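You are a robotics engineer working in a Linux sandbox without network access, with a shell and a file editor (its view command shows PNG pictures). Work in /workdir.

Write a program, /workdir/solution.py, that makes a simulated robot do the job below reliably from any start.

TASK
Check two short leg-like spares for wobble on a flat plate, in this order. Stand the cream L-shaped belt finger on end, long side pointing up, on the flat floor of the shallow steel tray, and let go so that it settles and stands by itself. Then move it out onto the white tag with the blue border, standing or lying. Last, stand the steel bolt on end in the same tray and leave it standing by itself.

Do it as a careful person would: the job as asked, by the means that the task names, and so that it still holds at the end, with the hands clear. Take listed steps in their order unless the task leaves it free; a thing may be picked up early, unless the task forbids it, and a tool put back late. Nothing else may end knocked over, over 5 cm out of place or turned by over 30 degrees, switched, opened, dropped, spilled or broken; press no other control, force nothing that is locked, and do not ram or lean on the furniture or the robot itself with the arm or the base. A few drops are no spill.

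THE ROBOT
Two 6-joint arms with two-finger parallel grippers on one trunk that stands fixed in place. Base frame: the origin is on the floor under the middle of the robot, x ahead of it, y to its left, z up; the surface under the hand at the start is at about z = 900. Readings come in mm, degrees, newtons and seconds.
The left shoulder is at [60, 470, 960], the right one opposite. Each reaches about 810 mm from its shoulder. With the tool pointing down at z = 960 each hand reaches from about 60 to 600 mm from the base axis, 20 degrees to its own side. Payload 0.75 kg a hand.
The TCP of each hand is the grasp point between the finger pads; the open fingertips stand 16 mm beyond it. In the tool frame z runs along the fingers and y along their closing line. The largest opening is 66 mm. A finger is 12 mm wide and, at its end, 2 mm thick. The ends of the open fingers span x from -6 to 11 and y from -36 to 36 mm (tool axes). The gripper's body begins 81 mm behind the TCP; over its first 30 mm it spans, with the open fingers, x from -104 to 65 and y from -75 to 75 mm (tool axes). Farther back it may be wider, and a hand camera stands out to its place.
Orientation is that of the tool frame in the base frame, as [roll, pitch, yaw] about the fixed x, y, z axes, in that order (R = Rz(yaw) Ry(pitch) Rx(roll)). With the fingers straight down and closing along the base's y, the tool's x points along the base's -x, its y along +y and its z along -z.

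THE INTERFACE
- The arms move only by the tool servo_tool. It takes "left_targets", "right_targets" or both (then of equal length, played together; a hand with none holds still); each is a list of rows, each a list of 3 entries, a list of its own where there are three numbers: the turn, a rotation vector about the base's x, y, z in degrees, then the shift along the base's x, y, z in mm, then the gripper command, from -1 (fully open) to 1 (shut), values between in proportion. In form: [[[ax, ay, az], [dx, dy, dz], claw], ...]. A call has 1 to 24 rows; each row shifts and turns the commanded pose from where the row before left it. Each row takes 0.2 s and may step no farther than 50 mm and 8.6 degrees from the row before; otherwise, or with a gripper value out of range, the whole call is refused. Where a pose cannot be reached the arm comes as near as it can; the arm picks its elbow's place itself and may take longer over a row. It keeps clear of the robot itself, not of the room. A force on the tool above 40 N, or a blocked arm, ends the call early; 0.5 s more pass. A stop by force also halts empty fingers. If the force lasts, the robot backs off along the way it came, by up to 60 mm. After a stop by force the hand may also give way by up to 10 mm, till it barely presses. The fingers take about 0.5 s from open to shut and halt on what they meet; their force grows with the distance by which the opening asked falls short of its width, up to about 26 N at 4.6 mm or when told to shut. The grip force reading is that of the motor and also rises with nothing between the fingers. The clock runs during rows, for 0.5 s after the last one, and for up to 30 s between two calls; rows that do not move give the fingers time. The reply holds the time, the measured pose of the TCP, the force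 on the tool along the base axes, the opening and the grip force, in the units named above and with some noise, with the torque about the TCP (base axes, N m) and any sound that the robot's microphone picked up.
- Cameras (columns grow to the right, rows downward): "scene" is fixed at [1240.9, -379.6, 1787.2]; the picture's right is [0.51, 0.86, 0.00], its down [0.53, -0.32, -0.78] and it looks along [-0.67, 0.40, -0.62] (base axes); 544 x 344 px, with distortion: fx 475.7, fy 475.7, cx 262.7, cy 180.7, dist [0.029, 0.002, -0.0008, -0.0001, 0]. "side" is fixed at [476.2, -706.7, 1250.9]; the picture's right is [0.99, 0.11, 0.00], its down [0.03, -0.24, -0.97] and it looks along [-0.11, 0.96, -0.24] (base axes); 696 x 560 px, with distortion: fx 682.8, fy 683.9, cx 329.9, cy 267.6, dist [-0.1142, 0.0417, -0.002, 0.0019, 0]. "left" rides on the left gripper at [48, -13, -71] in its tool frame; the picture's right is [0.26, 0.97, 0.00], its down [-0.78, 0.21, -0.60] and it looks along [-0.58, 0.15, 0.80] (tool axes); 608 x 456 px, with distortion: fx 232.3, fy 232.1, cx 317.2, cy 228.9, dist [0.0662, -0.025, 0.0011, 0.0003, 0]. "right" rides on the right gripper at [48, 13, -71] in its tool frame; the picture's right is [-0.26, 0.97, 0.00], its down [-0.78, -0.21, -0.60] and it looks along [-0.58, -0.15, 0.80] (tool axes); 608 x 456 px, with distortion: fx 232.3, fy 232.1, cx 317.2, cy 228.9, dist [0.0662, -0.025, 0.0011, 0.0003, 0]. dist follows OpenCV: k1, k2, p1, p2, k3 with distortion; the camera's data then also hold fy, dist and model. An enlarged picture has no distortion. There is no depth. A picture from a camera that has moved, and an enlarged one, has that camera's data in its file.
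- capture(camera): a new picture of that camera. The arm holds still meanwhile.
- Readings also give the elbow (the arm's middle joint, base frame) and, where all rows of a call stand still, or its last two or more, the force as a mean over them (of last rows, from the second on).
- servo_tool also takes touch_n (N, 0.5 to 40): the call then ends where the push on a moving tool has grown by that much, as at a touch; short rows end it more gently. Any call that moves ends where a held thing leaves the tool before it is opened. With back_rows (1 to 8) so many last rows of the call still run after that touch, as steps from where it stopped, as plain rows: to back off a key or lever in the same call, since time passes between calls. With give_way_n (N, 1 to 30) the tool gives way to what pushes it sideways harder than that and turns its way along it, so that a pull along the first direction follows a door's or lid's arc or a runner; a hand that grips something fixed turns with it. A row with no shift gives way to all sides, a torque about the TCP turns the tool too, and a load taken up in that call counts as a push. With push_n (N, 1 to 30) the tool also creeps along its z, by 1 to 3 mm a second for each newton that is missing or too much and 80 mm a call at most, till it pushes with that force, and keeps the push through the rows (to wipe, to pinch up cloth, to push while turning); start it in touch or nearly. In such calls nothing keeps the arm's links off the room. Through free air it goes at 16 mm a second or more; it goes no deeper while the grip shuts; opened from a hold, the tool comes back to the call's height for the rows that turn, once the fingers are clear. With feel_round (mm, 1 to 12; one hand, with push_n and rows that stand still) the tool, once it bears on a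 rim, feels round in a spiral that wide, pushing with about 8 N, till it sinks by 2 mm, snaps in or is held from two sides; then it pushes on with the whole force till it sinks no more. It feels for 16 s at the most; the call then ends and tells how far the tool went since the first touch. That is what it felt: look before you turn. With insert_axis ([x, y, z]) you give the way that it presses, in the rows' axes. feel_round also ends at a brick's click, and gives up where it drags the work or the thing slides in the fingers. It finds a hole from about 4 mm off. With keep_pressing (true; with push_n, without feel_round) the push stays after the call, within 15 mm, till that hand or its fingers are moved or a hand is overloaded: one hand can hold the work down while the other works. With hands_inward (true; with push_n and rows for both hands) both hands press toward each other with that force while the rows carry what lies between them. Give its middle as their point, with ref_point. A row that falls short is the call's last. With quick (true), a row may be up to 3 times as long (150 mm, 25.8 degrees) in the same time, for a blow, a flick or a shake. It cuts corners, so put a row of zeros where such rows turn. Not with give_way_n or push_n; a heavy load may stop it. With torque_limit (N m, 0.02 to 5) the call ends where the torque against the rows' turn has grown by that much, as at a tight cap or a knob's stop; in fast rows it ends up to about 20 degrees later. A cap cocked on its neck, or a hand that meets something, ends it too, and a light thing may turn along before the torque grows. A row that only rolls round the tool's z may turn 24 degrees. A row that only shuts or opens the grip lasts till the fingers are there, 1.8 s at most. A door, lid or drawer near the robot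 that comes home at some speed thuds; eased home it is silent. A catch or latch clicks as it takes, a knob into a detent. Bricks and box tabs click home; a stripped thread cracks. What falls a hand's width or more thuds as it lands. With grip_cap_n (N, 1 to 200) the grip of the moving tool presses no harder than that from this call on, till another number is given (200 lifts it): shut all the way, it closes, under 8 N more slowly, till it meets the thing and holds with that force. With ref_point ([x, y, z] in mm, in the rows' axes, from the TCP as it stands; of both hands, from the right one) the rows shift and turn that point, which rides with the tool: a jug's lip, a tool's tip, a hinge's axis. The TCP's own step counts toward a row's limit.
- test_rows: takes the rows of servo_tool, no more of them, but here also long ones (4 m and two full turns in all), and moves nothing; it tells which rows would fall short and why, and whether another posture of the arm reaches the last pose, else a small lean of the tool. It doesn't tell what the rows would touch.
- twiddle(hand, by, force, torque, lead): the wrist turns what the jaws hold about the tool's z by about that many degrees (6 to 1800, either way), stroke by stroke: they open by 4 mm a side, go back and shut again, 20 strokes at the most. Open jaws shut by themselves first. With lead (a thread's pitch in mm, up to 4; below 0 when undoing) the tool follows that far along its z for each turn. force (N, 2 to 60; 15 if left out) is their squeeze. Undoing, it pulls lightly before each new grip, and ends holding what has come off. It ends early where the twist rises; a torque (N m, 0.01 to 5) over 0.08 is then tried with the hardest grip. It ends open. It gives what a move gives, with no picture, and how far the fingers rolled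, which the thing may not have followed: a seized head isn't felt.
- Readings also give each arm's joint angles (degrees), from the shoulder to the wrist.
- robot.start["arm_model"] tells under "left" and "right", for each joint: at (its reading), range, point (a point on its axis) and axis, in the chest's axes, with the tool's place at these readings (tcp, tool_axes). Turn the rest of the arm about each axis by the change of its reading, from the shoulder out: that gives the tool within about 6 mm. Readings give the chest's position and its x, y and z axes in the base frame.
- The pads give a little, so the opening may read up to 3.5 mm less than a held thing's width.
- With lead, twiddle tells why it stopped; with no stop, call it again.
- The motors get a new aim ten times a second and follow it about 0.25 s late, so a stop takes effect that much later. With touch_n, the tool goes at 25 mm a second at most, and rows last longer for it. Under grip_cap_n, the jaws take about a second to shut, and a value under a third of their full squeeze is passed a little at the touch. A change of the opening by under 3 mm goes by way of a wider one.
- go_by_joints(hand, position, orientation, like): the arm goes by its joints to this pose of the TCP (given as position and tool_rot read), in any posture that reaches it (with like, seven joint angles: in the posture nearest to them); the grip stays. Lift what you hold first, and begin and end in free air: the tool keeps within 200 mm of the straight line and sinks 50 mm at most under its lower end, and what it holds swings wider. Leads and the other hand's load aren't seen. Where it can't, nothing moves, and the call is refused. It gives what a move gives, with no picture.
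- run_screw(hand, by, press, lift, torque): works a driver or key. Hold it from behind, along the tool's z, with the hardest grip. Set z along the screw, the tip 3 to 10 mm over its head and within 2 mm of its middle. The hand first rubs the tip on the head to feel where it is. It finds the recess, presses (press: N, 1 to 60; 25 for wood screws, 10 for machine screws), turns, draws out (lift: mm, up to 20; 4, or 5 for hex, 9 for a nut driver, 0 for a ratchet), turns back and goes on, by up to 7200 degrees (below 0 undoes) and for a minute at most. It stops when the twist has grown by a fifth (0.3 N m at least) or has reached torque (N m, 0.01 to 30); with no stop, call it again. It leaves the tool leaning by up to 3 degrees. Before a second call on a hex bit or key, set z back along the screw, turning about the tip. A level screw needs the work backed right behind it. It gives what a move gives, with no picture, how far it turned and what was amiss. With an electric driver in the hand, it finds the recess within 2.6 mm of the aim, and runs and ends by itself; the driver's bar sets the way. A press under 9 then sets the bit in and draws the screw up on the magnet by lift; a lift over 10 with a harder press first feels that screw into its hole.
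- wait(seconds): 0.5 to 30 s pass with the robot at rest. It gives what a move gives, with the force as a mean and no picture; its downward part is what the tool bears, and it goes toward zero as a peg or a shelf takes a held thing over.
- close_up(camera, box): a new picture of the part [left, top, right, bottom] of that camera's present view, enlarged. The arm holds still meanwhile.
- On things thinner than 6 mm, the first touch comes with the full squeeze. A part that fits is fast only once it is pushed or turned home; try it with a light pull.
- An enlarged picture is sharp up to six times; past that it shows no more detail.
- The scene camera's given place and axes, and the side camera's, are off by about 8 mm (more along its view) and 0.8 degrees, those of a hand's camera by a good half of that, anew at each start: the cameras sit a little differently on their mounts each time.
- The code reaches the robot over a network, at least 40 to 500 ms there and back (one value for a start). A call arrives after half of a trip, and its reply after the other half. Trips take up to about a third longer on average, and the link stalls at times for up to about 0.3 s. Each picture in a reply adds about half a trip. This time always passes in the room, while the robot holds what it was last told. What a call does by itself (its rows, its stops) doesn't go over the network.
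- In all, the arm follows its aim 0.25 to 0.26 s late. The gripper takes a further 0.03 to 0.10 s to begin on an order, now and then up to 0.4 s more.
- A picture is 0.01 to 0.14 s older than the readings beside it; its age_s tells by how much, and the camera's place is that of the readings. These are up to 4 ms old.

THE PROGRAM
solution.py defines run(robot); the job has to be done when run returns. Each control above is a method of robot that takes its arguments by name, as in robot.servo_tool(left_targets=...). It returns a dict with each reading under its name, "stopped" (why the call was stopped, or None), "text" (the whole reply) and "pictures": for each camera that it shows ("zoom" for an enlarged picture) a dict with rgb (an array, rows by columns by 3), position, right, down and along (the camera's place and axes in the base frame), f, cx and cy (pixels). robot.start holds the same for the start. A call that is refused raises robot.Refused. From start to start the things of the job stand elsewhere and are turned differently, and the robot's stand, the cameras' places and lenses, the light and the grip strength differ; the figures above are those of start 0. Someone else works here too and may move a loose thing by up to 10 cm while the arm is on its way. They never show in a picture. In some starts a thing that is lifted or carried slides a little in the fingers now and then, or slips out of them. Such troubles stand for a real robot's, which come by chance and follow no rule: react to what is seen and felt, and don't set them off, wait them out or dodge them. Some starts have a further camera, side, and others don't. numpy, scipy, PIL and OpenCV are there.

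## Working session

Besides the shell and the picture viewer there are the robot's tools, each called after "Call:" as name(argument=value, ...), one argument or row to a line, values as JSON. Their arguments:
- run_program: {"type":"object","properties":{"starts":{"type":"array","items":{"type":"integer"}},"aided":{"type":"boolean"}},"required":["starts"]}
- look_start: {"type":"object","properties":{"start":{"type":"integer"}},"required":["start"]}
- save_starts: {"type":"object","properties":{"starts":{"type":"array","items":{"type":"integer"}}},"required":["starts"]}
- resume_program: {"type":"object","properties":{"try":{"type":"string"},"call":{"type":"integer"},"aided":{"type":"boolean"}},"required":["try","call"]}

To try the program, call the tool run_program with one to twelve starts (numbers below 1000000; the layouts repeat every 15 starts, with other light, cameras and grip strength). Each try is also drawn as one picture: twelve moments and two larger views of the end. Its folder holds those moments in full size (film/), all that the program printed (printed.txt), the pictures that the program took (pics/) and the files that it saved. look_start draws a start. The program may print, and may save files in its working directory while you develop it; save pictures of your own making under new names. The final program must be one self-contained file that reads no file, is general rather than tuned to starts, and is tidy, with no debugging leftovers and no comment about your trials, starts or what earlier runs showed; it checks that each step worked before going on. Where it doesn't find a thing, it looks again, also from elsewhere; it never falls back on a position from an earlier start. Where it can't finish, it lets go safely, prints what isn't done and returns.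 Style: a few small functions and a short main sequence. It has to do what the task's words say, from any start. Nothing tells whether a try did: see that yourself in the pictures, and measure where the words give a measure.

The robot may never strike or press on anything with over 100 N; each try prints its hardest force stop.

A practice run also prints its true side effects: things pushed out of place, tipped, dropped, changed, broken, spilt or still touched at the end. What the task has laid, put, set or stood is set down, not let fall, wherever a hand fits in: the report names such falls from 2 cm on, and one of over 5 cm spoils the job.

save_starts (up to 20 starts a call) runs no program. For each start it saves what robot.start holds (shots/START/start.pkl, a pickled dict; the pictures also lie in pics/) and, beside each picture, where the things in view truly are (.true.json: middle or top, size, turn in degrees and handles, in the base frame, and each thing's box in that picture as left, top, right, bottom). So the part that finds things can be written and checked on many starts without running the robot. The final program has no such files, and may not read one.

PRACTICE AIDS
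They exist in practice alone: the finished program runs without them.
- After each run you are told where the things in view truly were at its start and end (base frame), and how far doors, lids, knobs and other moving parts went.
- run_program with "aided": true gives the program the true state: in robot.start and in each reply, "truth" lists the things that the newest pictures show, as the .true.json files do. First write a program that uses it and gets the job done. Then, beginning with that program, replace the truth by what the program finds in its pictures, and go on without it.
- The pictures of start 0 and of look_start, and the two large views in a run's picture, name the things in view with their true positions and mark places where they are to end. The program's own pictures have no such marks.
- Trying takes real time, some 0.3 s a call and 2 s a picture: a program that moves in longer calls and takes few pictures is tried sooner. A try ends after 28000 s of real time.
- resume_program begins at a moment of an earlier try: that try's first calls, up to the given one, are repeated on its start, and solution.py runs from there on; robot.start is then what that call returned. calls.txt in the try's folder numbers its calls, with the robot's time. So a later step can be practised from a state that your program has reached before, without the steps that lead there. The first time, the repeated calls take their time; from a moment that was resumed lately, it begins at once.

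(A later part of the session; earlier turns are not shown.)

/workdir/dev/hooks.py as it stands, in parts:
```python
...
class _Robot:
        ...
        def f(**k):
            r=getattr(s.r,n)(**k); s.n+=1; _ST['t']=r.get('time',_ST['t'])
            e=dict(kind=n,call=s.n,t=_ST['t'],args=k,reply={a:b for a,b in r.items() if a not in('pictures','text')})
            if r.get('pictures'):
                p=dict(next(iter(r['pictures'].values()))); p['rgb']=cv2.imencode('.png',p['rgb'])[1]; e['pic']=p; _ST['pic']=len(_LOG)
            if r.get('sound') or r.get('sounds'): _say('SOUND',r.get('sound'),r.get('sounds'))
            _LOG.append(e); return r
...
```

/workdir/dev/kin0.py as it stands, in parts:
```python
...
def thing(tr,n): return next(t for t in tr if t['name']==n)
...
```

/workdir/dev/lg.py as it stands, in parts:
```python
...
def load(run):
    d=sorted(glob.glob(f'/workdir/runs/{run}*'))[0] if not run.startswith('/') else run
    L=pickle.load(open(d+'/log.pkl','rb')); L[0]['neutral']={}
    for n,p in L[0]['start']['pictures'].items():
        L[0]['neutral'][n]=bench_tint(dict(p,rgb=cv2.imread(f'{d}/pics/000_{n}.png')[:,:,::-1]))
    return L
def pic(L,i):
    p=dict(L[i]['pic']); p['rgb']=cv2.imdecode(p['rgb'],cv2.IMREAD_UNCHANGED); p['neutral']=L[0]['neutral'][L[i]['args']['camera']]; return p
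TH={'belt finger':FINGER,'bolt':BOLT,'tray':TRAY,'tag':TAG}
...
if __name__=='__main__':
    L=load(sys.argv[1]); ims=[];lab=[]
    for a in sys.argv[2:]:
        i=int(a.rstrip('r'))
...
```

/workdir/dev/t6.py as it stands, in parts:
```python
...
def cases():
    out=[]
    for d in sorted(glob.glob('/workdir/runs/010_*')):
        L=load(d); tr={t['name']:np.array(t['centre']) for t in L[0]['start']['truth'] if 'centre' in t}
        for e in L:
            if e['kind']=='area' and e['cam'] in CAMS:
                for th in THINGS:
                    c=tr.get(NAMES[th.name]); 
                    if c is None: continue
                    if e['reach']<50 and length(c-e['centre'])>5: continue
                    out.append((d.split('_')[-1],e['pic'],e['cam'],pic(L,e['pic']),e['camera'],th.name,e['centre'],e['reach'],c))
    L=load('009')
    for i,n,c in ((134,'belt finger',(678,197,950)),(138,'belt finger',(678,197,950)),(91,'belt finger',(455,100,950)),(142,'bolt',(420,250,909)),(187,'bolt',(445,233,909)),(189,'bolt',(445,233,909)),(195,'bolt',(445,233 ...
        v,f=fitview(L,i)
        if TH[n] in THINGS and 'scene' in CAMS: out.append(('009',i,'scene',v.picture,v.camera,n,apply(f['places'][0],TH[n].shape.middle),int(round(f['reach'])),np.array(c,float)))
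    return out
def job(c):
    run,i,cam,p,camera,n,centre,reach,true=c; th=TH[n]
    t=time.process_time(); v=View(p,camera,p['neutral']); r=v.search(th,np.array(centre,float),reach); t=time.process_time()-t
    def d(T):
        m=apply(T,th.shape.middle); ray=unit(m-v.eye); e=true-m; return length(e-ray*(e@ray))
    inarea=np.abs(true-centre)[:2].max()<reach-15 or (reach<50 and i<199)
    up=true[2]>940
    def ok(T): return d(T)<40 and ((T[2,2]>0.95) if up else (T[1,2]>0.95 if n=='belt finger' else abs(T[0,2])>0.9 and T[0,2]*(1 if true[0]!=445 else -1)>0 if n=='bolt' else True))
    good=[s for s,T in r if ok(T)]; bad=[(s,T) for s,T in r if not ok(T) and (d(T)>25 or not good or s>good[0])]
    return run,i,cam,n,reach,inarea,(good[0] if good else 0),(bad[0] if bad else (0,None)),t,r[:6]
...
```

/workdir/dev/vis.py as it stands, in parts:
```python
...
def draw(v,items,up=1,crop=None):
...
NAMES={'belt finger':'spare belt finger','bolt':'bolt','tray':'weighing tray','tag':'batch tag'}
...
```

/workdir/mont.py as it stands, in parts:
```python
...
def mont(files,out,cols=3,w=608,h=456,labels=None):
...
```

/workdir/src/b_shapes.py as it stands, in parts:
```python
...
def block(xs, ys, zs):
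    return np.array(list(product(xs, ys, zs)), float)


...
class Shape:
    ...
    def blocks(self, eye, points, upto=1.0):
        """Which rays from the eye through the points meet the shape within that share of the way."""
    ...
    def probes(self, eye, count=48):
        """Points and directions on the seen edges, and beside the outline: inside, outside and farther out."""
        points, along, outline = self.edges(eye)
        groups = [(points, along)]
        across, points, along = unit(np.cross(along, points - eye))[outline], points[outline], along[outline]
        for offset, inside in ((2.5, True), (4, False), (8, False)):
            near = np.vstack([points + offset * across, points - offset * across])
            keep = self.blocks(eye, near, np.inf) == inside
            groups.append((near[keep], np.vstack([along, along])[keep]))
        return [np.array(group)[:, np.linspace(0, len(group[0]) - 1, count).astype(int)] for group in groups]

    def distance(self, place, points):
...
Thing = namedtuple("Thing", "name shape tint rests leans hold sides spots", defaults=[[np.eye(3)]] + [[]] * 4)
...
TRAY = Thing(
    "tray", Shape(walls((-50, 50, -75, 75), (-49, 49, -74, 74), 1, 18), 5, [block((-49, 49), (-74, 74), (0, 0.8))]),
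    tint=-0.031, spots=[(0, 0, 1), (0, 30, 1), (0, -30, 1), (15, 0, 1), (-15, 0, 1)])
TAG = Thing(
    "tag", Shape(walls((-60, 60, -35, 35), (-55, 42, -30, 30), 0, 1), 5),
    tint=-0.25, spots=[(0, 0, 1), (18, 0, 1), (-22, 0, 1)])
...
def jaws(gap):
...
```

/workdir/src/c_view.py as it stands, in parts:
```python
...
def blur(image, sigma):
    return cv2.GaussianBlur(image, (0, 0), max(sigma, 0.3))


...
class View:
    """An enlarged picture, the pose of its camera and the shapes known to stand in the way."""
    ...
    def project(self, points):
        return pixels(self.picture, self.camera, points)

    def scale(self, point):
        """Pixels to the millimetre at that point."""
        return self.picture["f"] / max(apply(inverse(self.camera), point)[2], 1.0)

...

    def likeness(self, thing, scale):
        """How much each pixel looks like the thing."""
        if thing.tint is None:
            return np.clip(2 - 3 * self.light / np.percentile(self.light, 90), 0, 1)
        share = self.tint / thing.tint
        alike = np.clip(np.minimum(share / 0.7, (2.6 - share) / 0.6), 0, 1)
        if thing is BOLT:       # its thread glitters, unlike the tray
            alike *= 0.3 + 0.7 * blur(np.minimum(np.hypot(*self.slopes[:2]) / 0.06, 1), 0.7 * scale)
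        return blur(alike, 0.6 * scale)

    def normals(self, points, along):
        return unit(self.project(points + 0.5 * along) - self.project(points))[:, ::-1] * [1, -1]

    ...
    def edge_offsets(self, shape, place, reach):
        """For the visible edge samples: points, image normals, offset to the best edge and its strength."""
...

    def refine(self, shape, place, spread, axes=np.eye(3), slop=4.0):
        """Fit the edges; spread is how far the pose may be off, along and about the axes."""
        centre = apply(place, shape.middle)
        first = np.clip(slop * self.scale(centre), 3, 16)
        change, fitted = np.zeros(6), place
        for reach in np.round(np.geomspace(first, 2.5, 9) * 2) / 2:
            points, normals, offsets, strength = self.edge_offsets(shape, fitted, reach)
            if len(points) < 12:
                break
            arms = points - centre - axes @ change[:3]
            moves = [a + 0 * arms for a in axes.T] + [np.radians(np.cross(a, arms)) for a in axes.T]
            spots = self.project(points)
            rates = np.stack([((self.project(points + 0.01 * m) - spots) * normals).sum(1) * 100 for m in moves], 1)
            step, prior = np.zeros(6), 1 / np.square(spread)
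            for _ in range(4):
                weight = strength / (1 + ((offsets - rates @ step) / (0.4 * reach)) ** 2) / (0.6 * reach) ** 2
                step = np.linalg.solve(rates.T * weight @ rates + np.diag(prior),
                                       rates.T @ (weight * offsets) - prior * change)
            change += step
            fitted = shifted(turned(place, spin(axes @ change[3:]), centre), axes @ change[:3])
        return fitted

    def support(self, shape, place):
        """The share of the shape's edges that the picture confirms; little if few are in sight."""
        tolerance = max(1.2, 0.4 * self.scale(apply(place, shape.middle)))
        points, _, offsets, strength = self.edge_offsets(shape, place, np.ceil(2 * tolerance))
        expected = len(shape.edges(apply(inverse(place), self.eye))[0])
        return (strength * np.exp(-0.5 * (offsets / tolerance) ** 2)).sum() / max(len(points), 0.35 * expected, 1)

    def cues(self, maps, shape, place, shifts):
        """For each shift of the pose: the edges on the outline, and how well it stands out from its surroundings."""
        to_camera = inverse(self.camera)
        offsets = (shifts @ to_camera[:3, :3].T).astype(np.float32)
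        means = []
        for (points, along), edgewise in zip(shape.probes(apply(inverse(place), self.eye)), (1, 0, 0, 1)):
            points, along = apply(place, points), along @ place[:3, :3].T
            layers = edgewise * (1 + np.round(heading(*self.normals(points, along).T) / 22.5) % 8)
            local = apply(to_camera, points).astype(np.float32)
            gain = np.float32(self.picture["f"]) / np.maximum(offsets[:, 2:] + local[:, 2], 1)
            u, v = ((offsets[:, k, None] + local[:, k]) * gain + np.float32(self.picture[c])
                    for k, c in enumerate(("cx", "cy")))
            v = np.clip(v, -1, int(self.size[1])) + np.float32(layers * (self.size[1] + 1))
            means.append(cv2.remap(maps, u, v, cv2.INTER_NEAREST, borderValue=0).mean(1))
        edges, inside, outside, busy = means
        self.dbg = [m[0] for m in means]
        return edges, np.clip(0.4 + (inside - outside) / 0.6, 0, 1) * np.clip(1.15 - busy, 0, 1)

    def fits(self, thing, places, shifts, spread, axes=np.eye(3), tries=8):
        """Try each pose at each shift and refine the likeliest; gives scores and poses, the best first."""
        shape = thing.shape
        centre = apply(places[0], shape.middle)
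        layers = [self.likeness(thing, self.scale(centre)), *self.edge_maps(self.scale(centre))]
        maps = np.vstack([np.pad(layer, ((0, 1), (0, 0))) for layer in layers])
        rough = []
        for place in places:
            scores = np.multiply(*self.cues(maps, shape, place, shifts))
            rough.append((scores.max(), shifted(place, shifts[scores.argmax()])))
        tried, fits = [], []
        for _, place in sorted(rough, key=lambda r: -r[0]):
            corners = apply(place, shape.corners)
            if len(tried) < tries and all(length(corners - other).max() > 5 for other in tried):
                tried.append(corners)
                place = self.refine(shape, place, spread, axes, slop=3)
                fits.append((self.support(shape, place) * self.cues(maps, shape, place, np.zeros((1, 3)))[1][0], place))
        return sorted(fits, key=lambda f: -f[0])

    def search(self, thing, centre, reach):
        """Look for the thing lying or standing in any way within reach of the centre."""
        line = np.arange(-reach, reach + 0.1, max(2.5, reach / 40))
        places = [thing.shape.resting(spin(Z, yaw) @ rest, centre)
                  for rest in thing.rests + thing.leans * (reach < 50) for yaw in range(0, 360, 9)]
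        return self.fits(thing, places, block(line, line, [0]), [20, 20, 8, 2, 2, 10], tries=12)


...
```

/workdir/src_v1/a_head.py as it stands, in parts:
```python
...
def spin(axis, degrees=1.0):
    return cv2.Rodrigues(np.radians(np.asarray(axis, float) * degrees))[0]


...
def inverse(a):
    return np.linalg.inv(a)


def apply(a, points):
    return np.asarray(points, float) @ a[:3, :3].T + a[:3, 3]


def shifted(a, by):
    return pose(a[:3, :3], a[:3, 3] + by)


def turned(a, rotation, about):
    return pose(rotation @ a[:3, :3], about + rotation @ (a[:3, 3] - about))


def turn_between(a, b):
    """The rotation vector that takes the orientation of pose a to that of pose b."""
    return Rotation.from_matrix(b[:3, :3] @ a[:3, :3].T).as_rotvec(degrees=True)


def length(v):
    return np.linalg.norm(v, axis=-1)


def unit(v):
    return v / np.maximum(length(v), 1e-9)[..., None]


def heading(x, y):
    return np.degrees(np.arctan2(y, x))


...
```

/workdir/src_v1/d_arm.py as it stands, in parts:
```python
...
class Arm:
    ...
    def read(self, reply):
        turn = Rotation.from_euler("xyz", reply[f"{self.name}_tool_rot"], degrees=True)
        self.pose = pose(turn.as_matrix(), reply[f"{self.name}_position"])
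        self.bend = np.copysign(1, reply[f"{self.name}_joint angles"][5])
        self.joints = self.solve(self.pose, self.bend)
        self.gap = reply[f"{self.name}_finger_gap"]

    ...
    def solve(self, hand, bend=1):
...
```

```bash
cd /workdir && python3 - <<'EOF'
s=open('src/b_shapes.py').read()
s=s.replace('''        """Points and directions on the seen edges, and beside the outline: inside, outside and farther out."""
        points, along, outline = self.edges(eye)
        groups = [(points, along)]
        across, points, along = unit(np.cross(along, points - eye))[outline], points[outline], along[outline]
        for offset, inside in ((2.5, True), (4, False), (8, False)):
            near = np.vstack([points + offset * across, points - offset * across])
            keep = self.blocks(eye, near, np.inf) == inside
            groups.append((near[keep], np.vstack([along, along])[keep]))
        return [np.array(group)[:, np.linspace(0, len(group[0]) - 1, count).astype(int)] for group in groups]
''','''        """Points on the seen edges, their directions, and points just inside and just outside the outline."""
        points, along, outline = self.edges(eye)
        groups, across = [points, along], unit(np.cross(along, points - eye))[outline]
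        for offset, inside in ((2.5, True), (4.0, False)):
            near = np.vstack([points[outline] + offset * across, points[outline] - offset * across])
            groups.append(near[self.blocks(eye, near, np.inf) == inside])
        return [group[np.linspace(0, len(group) - 1, count).astype(int)] for group in groups]
''')
open('src/b_shapes.py','w').write(s)
s=open('src/c_view.py').read()
s=s.replace("alike *= 0.3 + 0.7 * blur(","alike *= blur(")
old=s[s.index('    def support('):s.index('    def fits(')]
new='''    def support(self, shape, place):
        """How well the picture confirms the weaker half of the shape's edges; little if few are in sight."""
        tolerance = max(1.2, 0.55 * self.scale(apply(place, shape.middle)))
        points, _, offsets, strength = self.edge_offsets(shape, place, np.ceil(2 * tolerance))
        if len(points) < 12:
            return 0.0
        order = heading(*(self.project(points) - self.project(points).mean(0)).T).argsort()
        sectors = np.array_split((strength * np.exp(-0.5 * (offsets / tolerance) ** 2))[order], 6)
        in_sight = len(points) / len(shape.edges(apply(inverse(place), self.eye))[0])
        return np.mean(sorted(map(np.mean, sectors))[:3]) * min(in_sight / 0.35, 1)

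    def cues(self, maps, shape, place, shifts):
        """For each shift of the pose: how near edges it lies, and how well it stands out by its looks."""
        def mean(points, layers=0):
            local = apply(inverse(self.camera) @ place, points).astype(np.float32)
            gain = np.float32(self.picture["f"]) / np.maximum(offsets[:, 2:] + local[:, 2], 1)
            u, v = ((offsets[:, k, None] + local[:, k]) * gain + np.float32(self.picture[c])
                    for k, c in enumerate(("cx", "cy")))
            v = np.clip(v, -1, int(self.size[1])) + np.float32(layers * (self.size[1] + 1))
            return cv2.remap(maps, u, v, cv2.INTER_NEAREST, borderValue=0).mean(1)

        offsets = (shifts @ self.camera[:3, :3]).astype(np.float32)
        edges, along, inside, outside = shape.probes(apply(inverse(place), self.eye))
        ways = np.round(heading(*self.normals(apply(place, edges), along @ place[:3, :3].T).T) / 22.5) % 8
        self.dbg = mean(inside)[0], mean(outside)[0]
        return mean(edges, 1 + ways), np.clip(0.35 + mean(inside) - mean(outside), 0, 1)

'''
s=s.replace(old,new)
s=s.replace('''    def likeness(''','''    def ignore(self, shape, place):
        """Rub out the edges of something that has been found already."""
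        points, along, _ = shape.edges(apply(inverse(place), self.eye))
        strokes = self.project(apply(place, np.stack([points - 3 * along, points + 3 * along], 1)))
        for slope in self.slopes:
            cv2.polylines(slope, np.int32(strokes.round()), False, 0, int(3 + 1.5 * self.scale(place[:3, 3])))

    def likeness(''')
open('src/c_view.py','w').write(s)
s=open('dev/t6.py').read()
s=s.replace("r=v.search(th,","[v.ignore(TH[k].shape,T) for k,T in p.get('known',{}).items() if k!=n]; r=v.search(th,")
s=s.replace("        for e in L:\n            if e['kind']=='area'","""        known={}
        for cam in CAMS:
          for th in (TRAY,TAG):
            c=np.array([t.get('centre',t.get('top')) for t in L[0]['start']['truth'] if t['name'].startswith(NAMES[th.name])][0],float)
            e=min([e for e in L if e['kind']=='area' and e['cam']==cam and e['reach']>50],key=lambda e:length(e['centre']-c)); p=pic(L,e['pic'])
            v=View(p,e['camera'],p['neutral']); sc,T=v.search(th,c,40)[0]; known.setdefault(cam,{})[th.name]=T; print(d[-2:],cam,th.name,'%.2f'%sc,end='; ')
        for e in L:
            if e['kind']=='area'""")
s=s.replace("pic(L,e['pic']),e['camera'],th.name","dict(pic(L,e['pic']),known=known[e['cam']]),e['camera'],th.name")
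s=s.replace("'scene',v.picture,","'scene',dict(v.picture,known={k:[e for e in L if e['kind']=='fit' and e['pic']==j][0]['fits'][0][1] for k,j in (('tray',89),('tag',93))}),")
open('dev/t6.py','w').write(s)
EOF
cat > dev/t10.py <<'EOF'
# re-run logged hand-camera fits with the present code
import sys; sys.path.insert(0,'/workdir/dev')
from lg import *
for run in sys.argv[1:]:
    L=load(run); o=[]
    for e in L:
        if e['kind']=='fit' and L[e['pic']]['args']['camera'] in('left','right'):
            p=pic(L,e['pic']); v=View(p,e['camera'],p['neutral'],[((TH[t].shape if isinstance(t,str) else jaws(t)),T) for t,T in e['screens']])
            th=TH.get(e['thing']) or Thing('jaws',jaws(66),None); a,k=e['args']; r=e['reach']
            axes=a[1] if len(a)>1 else None
            if 'shifts' in e: sh=e['shifts']
            elif axes is not None: line=np.arange(-6,7,2.); sh=block(line,[0],line)@axes.T
            elif th.name=='jaws': line=np.arange(-16,17,2.); sh=block(line,line,line)
            else: line=np.linspace(-r,r,31); sh=block(line,line,(-8,0,8))
            t=time.process_time(); f=v.fits(th,e['places'],sh,*a,**k); t=time.process_time()-t
            c=th.shape.middle; v.cues(np.vstack([np.pad(l,((0,1),(0,0))) for l in [v.likeness(th,v.scale(apply(f[0][1],c)))]*9]),th.shape,f[0][1],np.zeros((1,3)))
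            print(e['pic'],th.name[:4],'old %.2f new %.2f supp %.2f in %.2f out %.2f'%(e['fits'][0][0],f[0][0],v.support(th.shape,f[0][1]),*v.dbg),'d %.1f %.1f'%(length(apply(f[0][1],c)-apply(e['fits'][0][1],c)),length(turn_between(f[0][1],e['fits'][0][1]))),'%.1fs'%t)
EOF
cd dev && time python3 t6.py scene fb; python3 t10.py 009
```

```text
17 scene tray 0.89; 17 scene tag 0.88; 18 scene tray 0.86; 18 scene tag 0.85; 20 scene tray 0.86; 20 scene tag 0.87; 23 scene tray 0.83; 23 scene tag 0.87; 27 scene tray 0.88; 27 scene tag 0.85; 29 scene tray 0.84; 29 scene tag 0.85; belt finger time 2.4
  near true : 0.61(23#20) 0.62(17#20) 0.66(09#91) 0.67(20#20) 0.67(09#134) 0.68(09#138) 0.70(29#20) 0.75(18#20) 0.80(27#20)
  near false: 0.39(09#134) 0.33(09#138) 0.30(29#20) 0.00(17#20) 0.00(18#20) 0.00(20#20)
  wide true : 0.63(23#4) 0.65(17#4) 0.69(20#4) 0.71(29#4) 0.73(18#4) 0.81(27#4)
  wide false: 0.53(29#16) 0.52(29#18) 0.49(27#18) 0.48(17#18) 0.44(27#16) 0.39(17#10)
bolt time 1.1
  near true : 0.56(29#22) 0.60(09#187) 0.64(09#142) 0.66(23#22) 0.68(20#22) 0.69(18#22) 0.73(17#22) 0.74(27#22)
  near false: 0.24(09#142) 0.16(09#207) 0.16(09#199) 0.15(29#22) 0.15(09#203) 0.00(17#22)
  wide true : 0.47(23#6) 0.48(29#8) 0.52(23#8) 0.58(09#195) 0.59(09#189) 0.60(27#8) 0.60(20#6) 0.65(20#8) 0.70(18#8) 0.70(17#8)
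  wide false: 0.47(20#12) 0.44(23#12) 0.41(20#18) 0.40(17#18) 0.39(17#16) 0.37(17#12)
53 jaws old 0.99 new 0.99 supp 0.99 in 0.65 out 0.00 d 0.0 0.0 0.1s
55 belt old 0.71 new 0.53 supp 0.60 in 0.99 out 0.44 d 0.1 0.4 0.2s
58 belt old 0.73 new 0.57 supp 0.63 in 0.95 out 0.39 d 0.1 0.3 0.2s
66 belt old 0.68 new 0.59 supp 0.59 in 0.98 out 0.28 d 0.1 0.4 0.1s
72 belt old 0.74 new 0.64 supp 0.64 in 0.99 out 0.11 d 2.6 2.5 0.1s
74 tray old 0.79 new 0.65 supp 0.76 in 0.61 out 0.11 d 0.0 0.0 0.3s
77 belt old 0.70 new 0.61 supp 0.61 in 0.98 out 0.13 d 2.6 1.8 0.1s
82 belt old 0.72 new 0.72 supp 0.72 in 0.95 out 0.08 d 0.0 0.1 0.1s
100 belt old 0.70 new 0.69 supp 0.69 in 0.94 out 0.13 d 0.1 0.1 0.2s
103 belt old 0.80 new 0.73 supp 0.73 in 0.92 out 0.09 d 0.1 0.1 0.2s
108 belt old 0.78 new 0.74 supp 0.74 in 0.99 out 0.09 d 1.8 0.5 0.1s
113 belt old 0.64 new 0.72 supp 0.72 in 0.99 out 0.14 d 4.1 0.8 0.1s
115 tag old 0.78 new 0.58 supp 0.68 in 0.52 out 0.03 d 5.7 2.4 0.2s
118 belt old 0.63 new 0.72 supp 0.72 in 0.98 out 0.15 d 3.1 2.5 0.1s
125 belt old 0.68 new 0.64 supp 0.64 in 0.87 out 0.13 d 4.7 1.0 0.1s
151 bolt old 0.65 new 0.55 supp 0.55 in 0.69 out 0.01 d 6.3 3.2 0.2s
154 bolt old 0.72 new 0.61 supp 0.67 in 0.57 out 0.01 d 0.0 0.1 0.2s
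162 bolt old 0.77 new 0.58 supp 0.73 in 0.57 out 0.12 d 0.0 0.0 0.1s
169 bolt old 0.74 new 0.55 supp 0.71 in 0.53 out 0.10 d 0.1 0.1 0.1s
172 bolt old 0.69 new 0.49 supp 0.62 in 0.55 out 0.09 d 1.8 0.6 0.1s
179 bolt old 0.74 new 0.59 supp 0.73 in 0.56 out 0.11 d 0.0 0.0 0.1s
real	1m58.226s
user	3m35.564s
sys	0m0.599s
```

```bash
cd /workdir && python3 - <<'EOF'
s=open('src/c_view.py').read()
s=s.replace('''        share = self.tint / thing.tint
''','''        share = (self.tint - np.median(np.append(self.tint[np.abs(self.tint) < 0.014], np.float32(0)))) / thing.tint
''')
open('src/c_view.py','w').write(s)
s=open('dev/t10.py').read()
s=s.replace("for run in sys.argv[1:]:","ims=[];lab=[]\nfor run in sys.argv[1:2]:").replace("            print(e['pic']","            if str(e['pic']) in sys.argv[2:]: ims.append(draw(v,[(th.shape,f[0][1]),(th.shape,e['fits'][0][1])],2,crop=30)); lab.append(str(e['pic']))\n            print(e['pic']")
s=s.replace("        if e['kind']=='fit' and","        if e['kind']=='fit' and (len(sys.argv)<3 or str(e['pic']) in sys.argv[2:]) and")
s+="if ims: mont(ims,'/workdir/m.png',3,530,480,lab)\n"
open('dev/t10.py','w').write(s)
EOF
cd dev; python3 t10.py 009 55 72 113 115 125 151
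```

```text
55 belt old 0.71 new 0.60 supp 0.60 in 0.98 out 0.13 d 4.7 8.2 0.3s
72 belt old 0.74 new 0.64 supp 0.64 in 0.98 out 0.13 d 2.6 2.5 0.2s
113 belt old 0.64 new 0.72 supp 0.72 in 0.94 out 0.20 d 4.1 0.8 0.1s
115 tag old 0.78 new 0.58 supp 0.68 in 0.52 out 0.02 d 5.7 2.4 0.2s
125 belt old 0.68 new 0.60 supp 0.68 in 0.72 out 0.18 d 3.7 1.8 0.1s
151 bolt old 0.65 new 0.55 supp 0.55 in 0.72 out 0.03 d 6.3 3.2 0.2s
```

View /workdir/m.png

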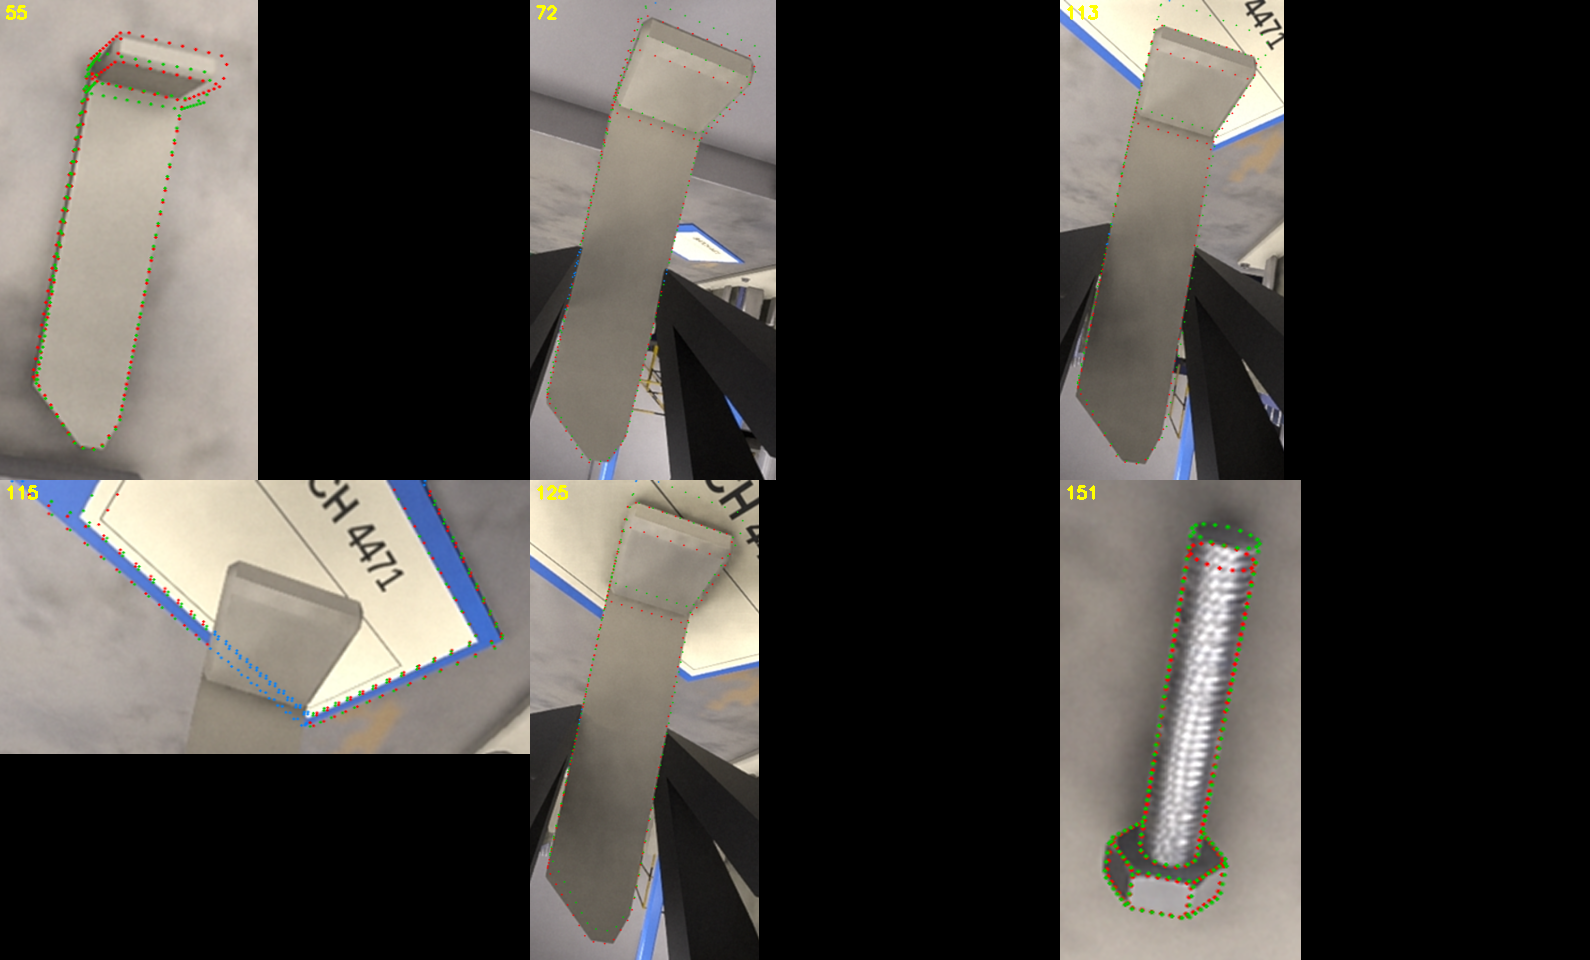

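```bash
cd /workdir && python3 - <<'EOF'
s=open('src/c_view.py').read()
old=s[s.index('    def refine('):s.index('    def support(')]
new='''    def refine(self, shape, place, guess, spread, axes):
        """Fit the edges; spread is how far the pose may be from the guess, along and about the axes."""
        prior = 1 / np.square(spread)
        first = np.clip(2.5 * self.scale(apply(place, shape.middle)), 3, 16)
        for reach in np.round(np.geomspace(first, 2.5, 8) * 2) / 2:
            points, normals, offsets, strength = self.edge_offsets(shape, place, reach)
            centre, spots, step = apply(place, shape.middle), self.project(points), np.zeros(6)
            change = np.ravel([centre - apply(guess, shape.middle), turn_between(guess, place)] @ axes)
            moves = [*axes.T] + [np.radians(np.cross(a, points - centre)) for a in axes.T]
            rates = np.stack([((self.project(points + 0.01 * m) - spots) * normals).sum(1) * 100 for m in moves], 1)
            for _ in range(4):
                weight = strength / (1 + ((offsets - rates @ step) / (0.4 * reach)) ** 2) / (0.6 * reach) ** 2
                step = np.linalg.solve(rates.T * weight @ rates + np.diag(prior),
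                                       rates.T @ (weight * offsets) - prior * change)
            place = shifted(turned(place, spin(axes @ step[3:]), centre), axes @ step[:3])
        return place

'''
s=s.replace(old,new)
old=s[s.index('        rough = []'):s.index('    def search(')]
new='''
        def fit(place, guess):
            place = self.refine(shape, place, guess, spread, axes)
            return self.support(shape, place) * self.cues(maps, shape, place, np.zeros((1, 3)))[1][0], place, guess

        rough, tried, fits = [], [], []
        for place in places:
            scores = np.multiply(*self.cues(maps, shape, place, shifts))
            rough.append((scores.max(), shifted(place, shifts[scores.argmax()])))
        for _, place in sorted(rough, key=lambda r: -r[0]):
            corners = apply(place, shape.corners)
            if len(tried) < 10 and all(length(corners - other).max() > 5 for other in tried):
                tried.append(corners)
                fits.append(fit(place, place))
        _, place, guess = max(fits, key=lambda f: f[0])
        fits += [fit(shifted(place, nudge), guess) for nudge in 3 * np.vstack([place[:3, :3].T, -place[:3, :3].T])]
        return [f[:2] for f in sorted(fits, key=lambda f: -f[0])]

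'''
s=s.replace(old,new).replace(", axes=np.eye(3), tries=8)",", axes=np.eye(3))").replace(", tries=12)",")")
open('src/c_view.py','w').write(s)
EOF
cd dev; python3 t10.py 009; grep -E "travel|glide" ../runs/009_start0/printed.txt | cut -c1-150 | head -60
```

```text
53 jaws old 0.99 new 0.99 supp 0.99 in 0.65 out 0.00 d 0.0 0.0 0.3s
55 belt old 0.71 new 0.60 supp 0.60 in 0.98 out 0.13 d 4.7 8.3 0.4s
58 belt old 0.73 new 0.63 supp 0.63 in 0.99 out 0.12 d 0.3 1.4 0.4s
66 belt old 0.68 new 0.59 supp 0.59 in 0.96 out 0.07 d 2.3 1.9 0.3s
72 belt old 0.74 new 0.72 supp 0.72 in 0.94 out 0.11 d 0.0 0.1 0.3s
74 tray old 0.79 new 0.66 supp 0.77 in 0.58 out 0.08 d 0.0 0.1 0.5s
77 belt old 0.70 new 0.68 supp 0.68 in 0.94 out 0.13 d 0.0 0.0 0.3s
82 belt old 0.72 new 0.72 supp 0.72 in 0.92 out 0.11 d 0.0 0.1 0.3s
100 belt old 0.70 new 0.68 supp 0.68 in 0.94 out 0.13 d 0.1 0.3 0.3s
103 belt old 0.80 new 0.72 supp 0.72 in 0.91 out 0.10 d 0.0 0.0 0.4s
108 belt old 0.78 new 0.74 supp 0.74 in 0.97 out 0.12 d 1.8 0.5 0.3s
113 belt old 0.64 new 0.72 supp 0.72 in 0.94 out 0.20 d 4.1 0.8 0.3s
115 tag old 0.78 new 0.58 supp 0.68 in 0.52 out 0.02 d 5.7 2.4 0.4s
118 belt old 0.63 new 0.72 supp 0.72 in 0.95 out 0.19 d 3.1 2.5 0.3s
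125 belt old 0.68 new 0.60 supp 0.68 in 0.72 out 0.18 d 3.7 1.8 0.3s
151 bolt old 0.65 new 0.61 supp 0.61 in 0.72 out 0.02 d 0.7 0.5 0.3s
154 bolt old 0.72 new 0.66 supp 0.71 in 0.60 out 0.02 d 3.0 3.3 0.3s
162 bolt old 0.77 new 0.62 supp 0.77 in 0.58 out 0.11 d 2.8 2.1 0.2s
169 bolt old 0.74 new 0.55 supp 0.71 in 0.54 out 0.11 d 4.2 3.0 0.2s
172 bolt old 0.69 new 0.52 supp 0.66 in 0.56 out 0.11 d 0.1 0.1 0.2s
179 bolt old 0.74 new 0.60 supp 0.75 in 0.58 out 0.13 d 0.9 0.7 0.2s
[  3.7]  travel left [ 197.9  562.9 1154.4] err [-2.1  2.9  4.4] [ 0.3 -1.2 -0. ] q [ 34.4 -33.6 101.9  -0.4 110.7  14.3] 0.0s
[ 10.3]  travel right [ 196.4 -560.5 1159.1] err [-3.6 -0.5  9.1] [ 0.5 -0.6  0.2] q [-34.5 -33.2 100.6   0.8 112.4 -14.4] 0.0s
[ 44.6]  travel left [436.3 -30.8 970.6] err [  0.9  -1.7 -21.3] [1.  0.9 0.5] q [ -46.9   46.4   39.1  -20.4   75.2 -135.1] 0.0s
[ 46.7]  glide [434.8 -28.4 992. ] err [-0.6  0.7  0.1] [ 0.1  0.4 -0.8]
[ 50.0]  glide [413.5 -11.9 951.6] err [1.8 0.2 5.5] [-0.3 -0.5  0.8]
[ 54.6]  glide [408.3 -20.3 921.6] err [-1.3 -1.2 -0.1] [-0.1  0.4  0.3]
[ 62.8]  glide [410.5 -19.9 935. ] err [ -2.2   2.7 -11. ] [ 1.9  0.7 -0.4]
[ 76.6]  travel left [ 407.1   85.7 1006. ] err [-2.2 -6.1  7.1] [ 1.8  3.3 -2. ] q [-64.5  16.6  95.2  62.5  56.3 -93.5] 0.3s
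[ 78.3]  glide [ 409.6   93.8 1000.3] err [0.3 2.  1.4] [0.2 0.1 0.4]
[ 81.5]  glide [446.   98.6 995.3] err [-1.8 -0.4 -3.2] [-0.5  0.4 -0.3]
[ 83.4]  glide [449.1  99.4 978.3] err [1.3 0.4 1.8] [-0.  -0.3  0.1]
[ 94.2]  glide [385.   99.  999.2] err [-0.9  1.8 -3.6] [0.3 1.2 0.4]
[101.3]  travel left [ 198.8  556.8 1158.3] err [-1.2 -3.2  8.3] [-1.4 -0.4  0.8] q [ 33.8 -32.9 100.6  -1.6 112.7  12.4] 0.1s
[113.4]  travel left [419.4  96.5 990.6] err [  1.6   2.8 -13.2] [1.7 0.1 0.3] q [-61.1  18.2  92.   53.2  56.7 -86.3] 0.0s
[115.3]  glide [ 415.8   89.8 1005.8] err [-2.  -3.9  2. ] [-0.6  0.2 -0.4]
[118.0]  glide [433.4 103.5 984.6] err [1.4 2.2 0.4] [ 0.1 -0.2 -0.1]
[120.4]  glide [457.  102.  959.2] err [-1.   0.9 -2.5] [0.2 0.1 0.5]
[124.0]  glide [457.2 103.2 991.1] err [ 0.   1.6 -0.1] [0.3 0.3 0.5]
[130.9]  travel left [658.7 193.2 988.2] err [ 0.  -1.7 -8.1] [-0.9  1.2 -0.6] q [-28.3  35.5  62.6  18.8  38.6 -27.8] 0.1s
[132.8]  glide [660.  197.  996.5] err [1.3 2.1 0.2] [ 0.7 -0.2  0.2]
[136.3]  glide [684.5 195.1 983.6] err [-2.7  0.6 -2.6] [-0.3  0.3  0. ]
[139.6]  glide [686.7 194.3 962. ] err [ 0.4 -0.3 -2.2] [ 0.1 -0.1  0.2]
[152.8]  glide [629.6 204.3 999.3] err [-1.1  0.5 -1.4] [0.5 1.  0.3]
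[160.8]  travel left [ 199.   557.8 1168.5] err [-1.  -2.2 18.5] [-0.2 -1.9  0.3] q [ 33.7 -33.1  98.6  -1.3 113.   12.9] 0.1s
[180.9]  travel left [459.5 243.8 978. ] err [  2.1   2.6 -13.4] [0.3 1.2 0.2] q [-28.9  23.4  73.2  -1.5  87.2 151.2] 0.0s
[182.8]  glide [457.  242.1 992.3] err [-0.4  0.9  0.9] [0.7 0.5 0.1]
[185.8]  glide [433.6 254.1 950.3] err [ 0.  -1.9  2.3] [-0.9 -0.7  0.1]
[188.0]  glide [427.7 256.  926.2] err [-0.6  1.3  1.7] [ 0.5 -0.1 -0.1]
[197.6]  glide [425.6 256.2 949.1] err [-3.  -1.   0.9] [-0.2  0.2 -0.2]
[216.9]  travel left [432.3 234.4 957.6] err [-0.6 -3.5 -2. ] [ 1.7  3.5 -0. ] q [-32.3  20.7  81.2  -0.1  82.4 -46.7] 0.1s
[218.7]  glide [437.2 240.  963.2] err [4.3 2.1 3.6] [-0.  -1.   0.2]
[220.9]  glide [431.6 239.  945.1] err [-1.3  0.6 -4.1] [0.1 0.  0. ]
[224.0]  glide [435.  236.9 929.9] err [ 2.7 -0.8  0.1] [ 0.  -0.5 -0.3]
[237.3]  glide [439.8 231.8 987. ] err [-1.5 -0.1 -5. ] [0.7 0.7 0.4]
[242.2]  travel left [ 199.3  556.4 1161.3] err [-0.7 -3.6 11.3] [-1.  -1.9 -0.1] q [ 34.1 -33.5 100.4  -2.  112.2  13.5] 0.0s
```

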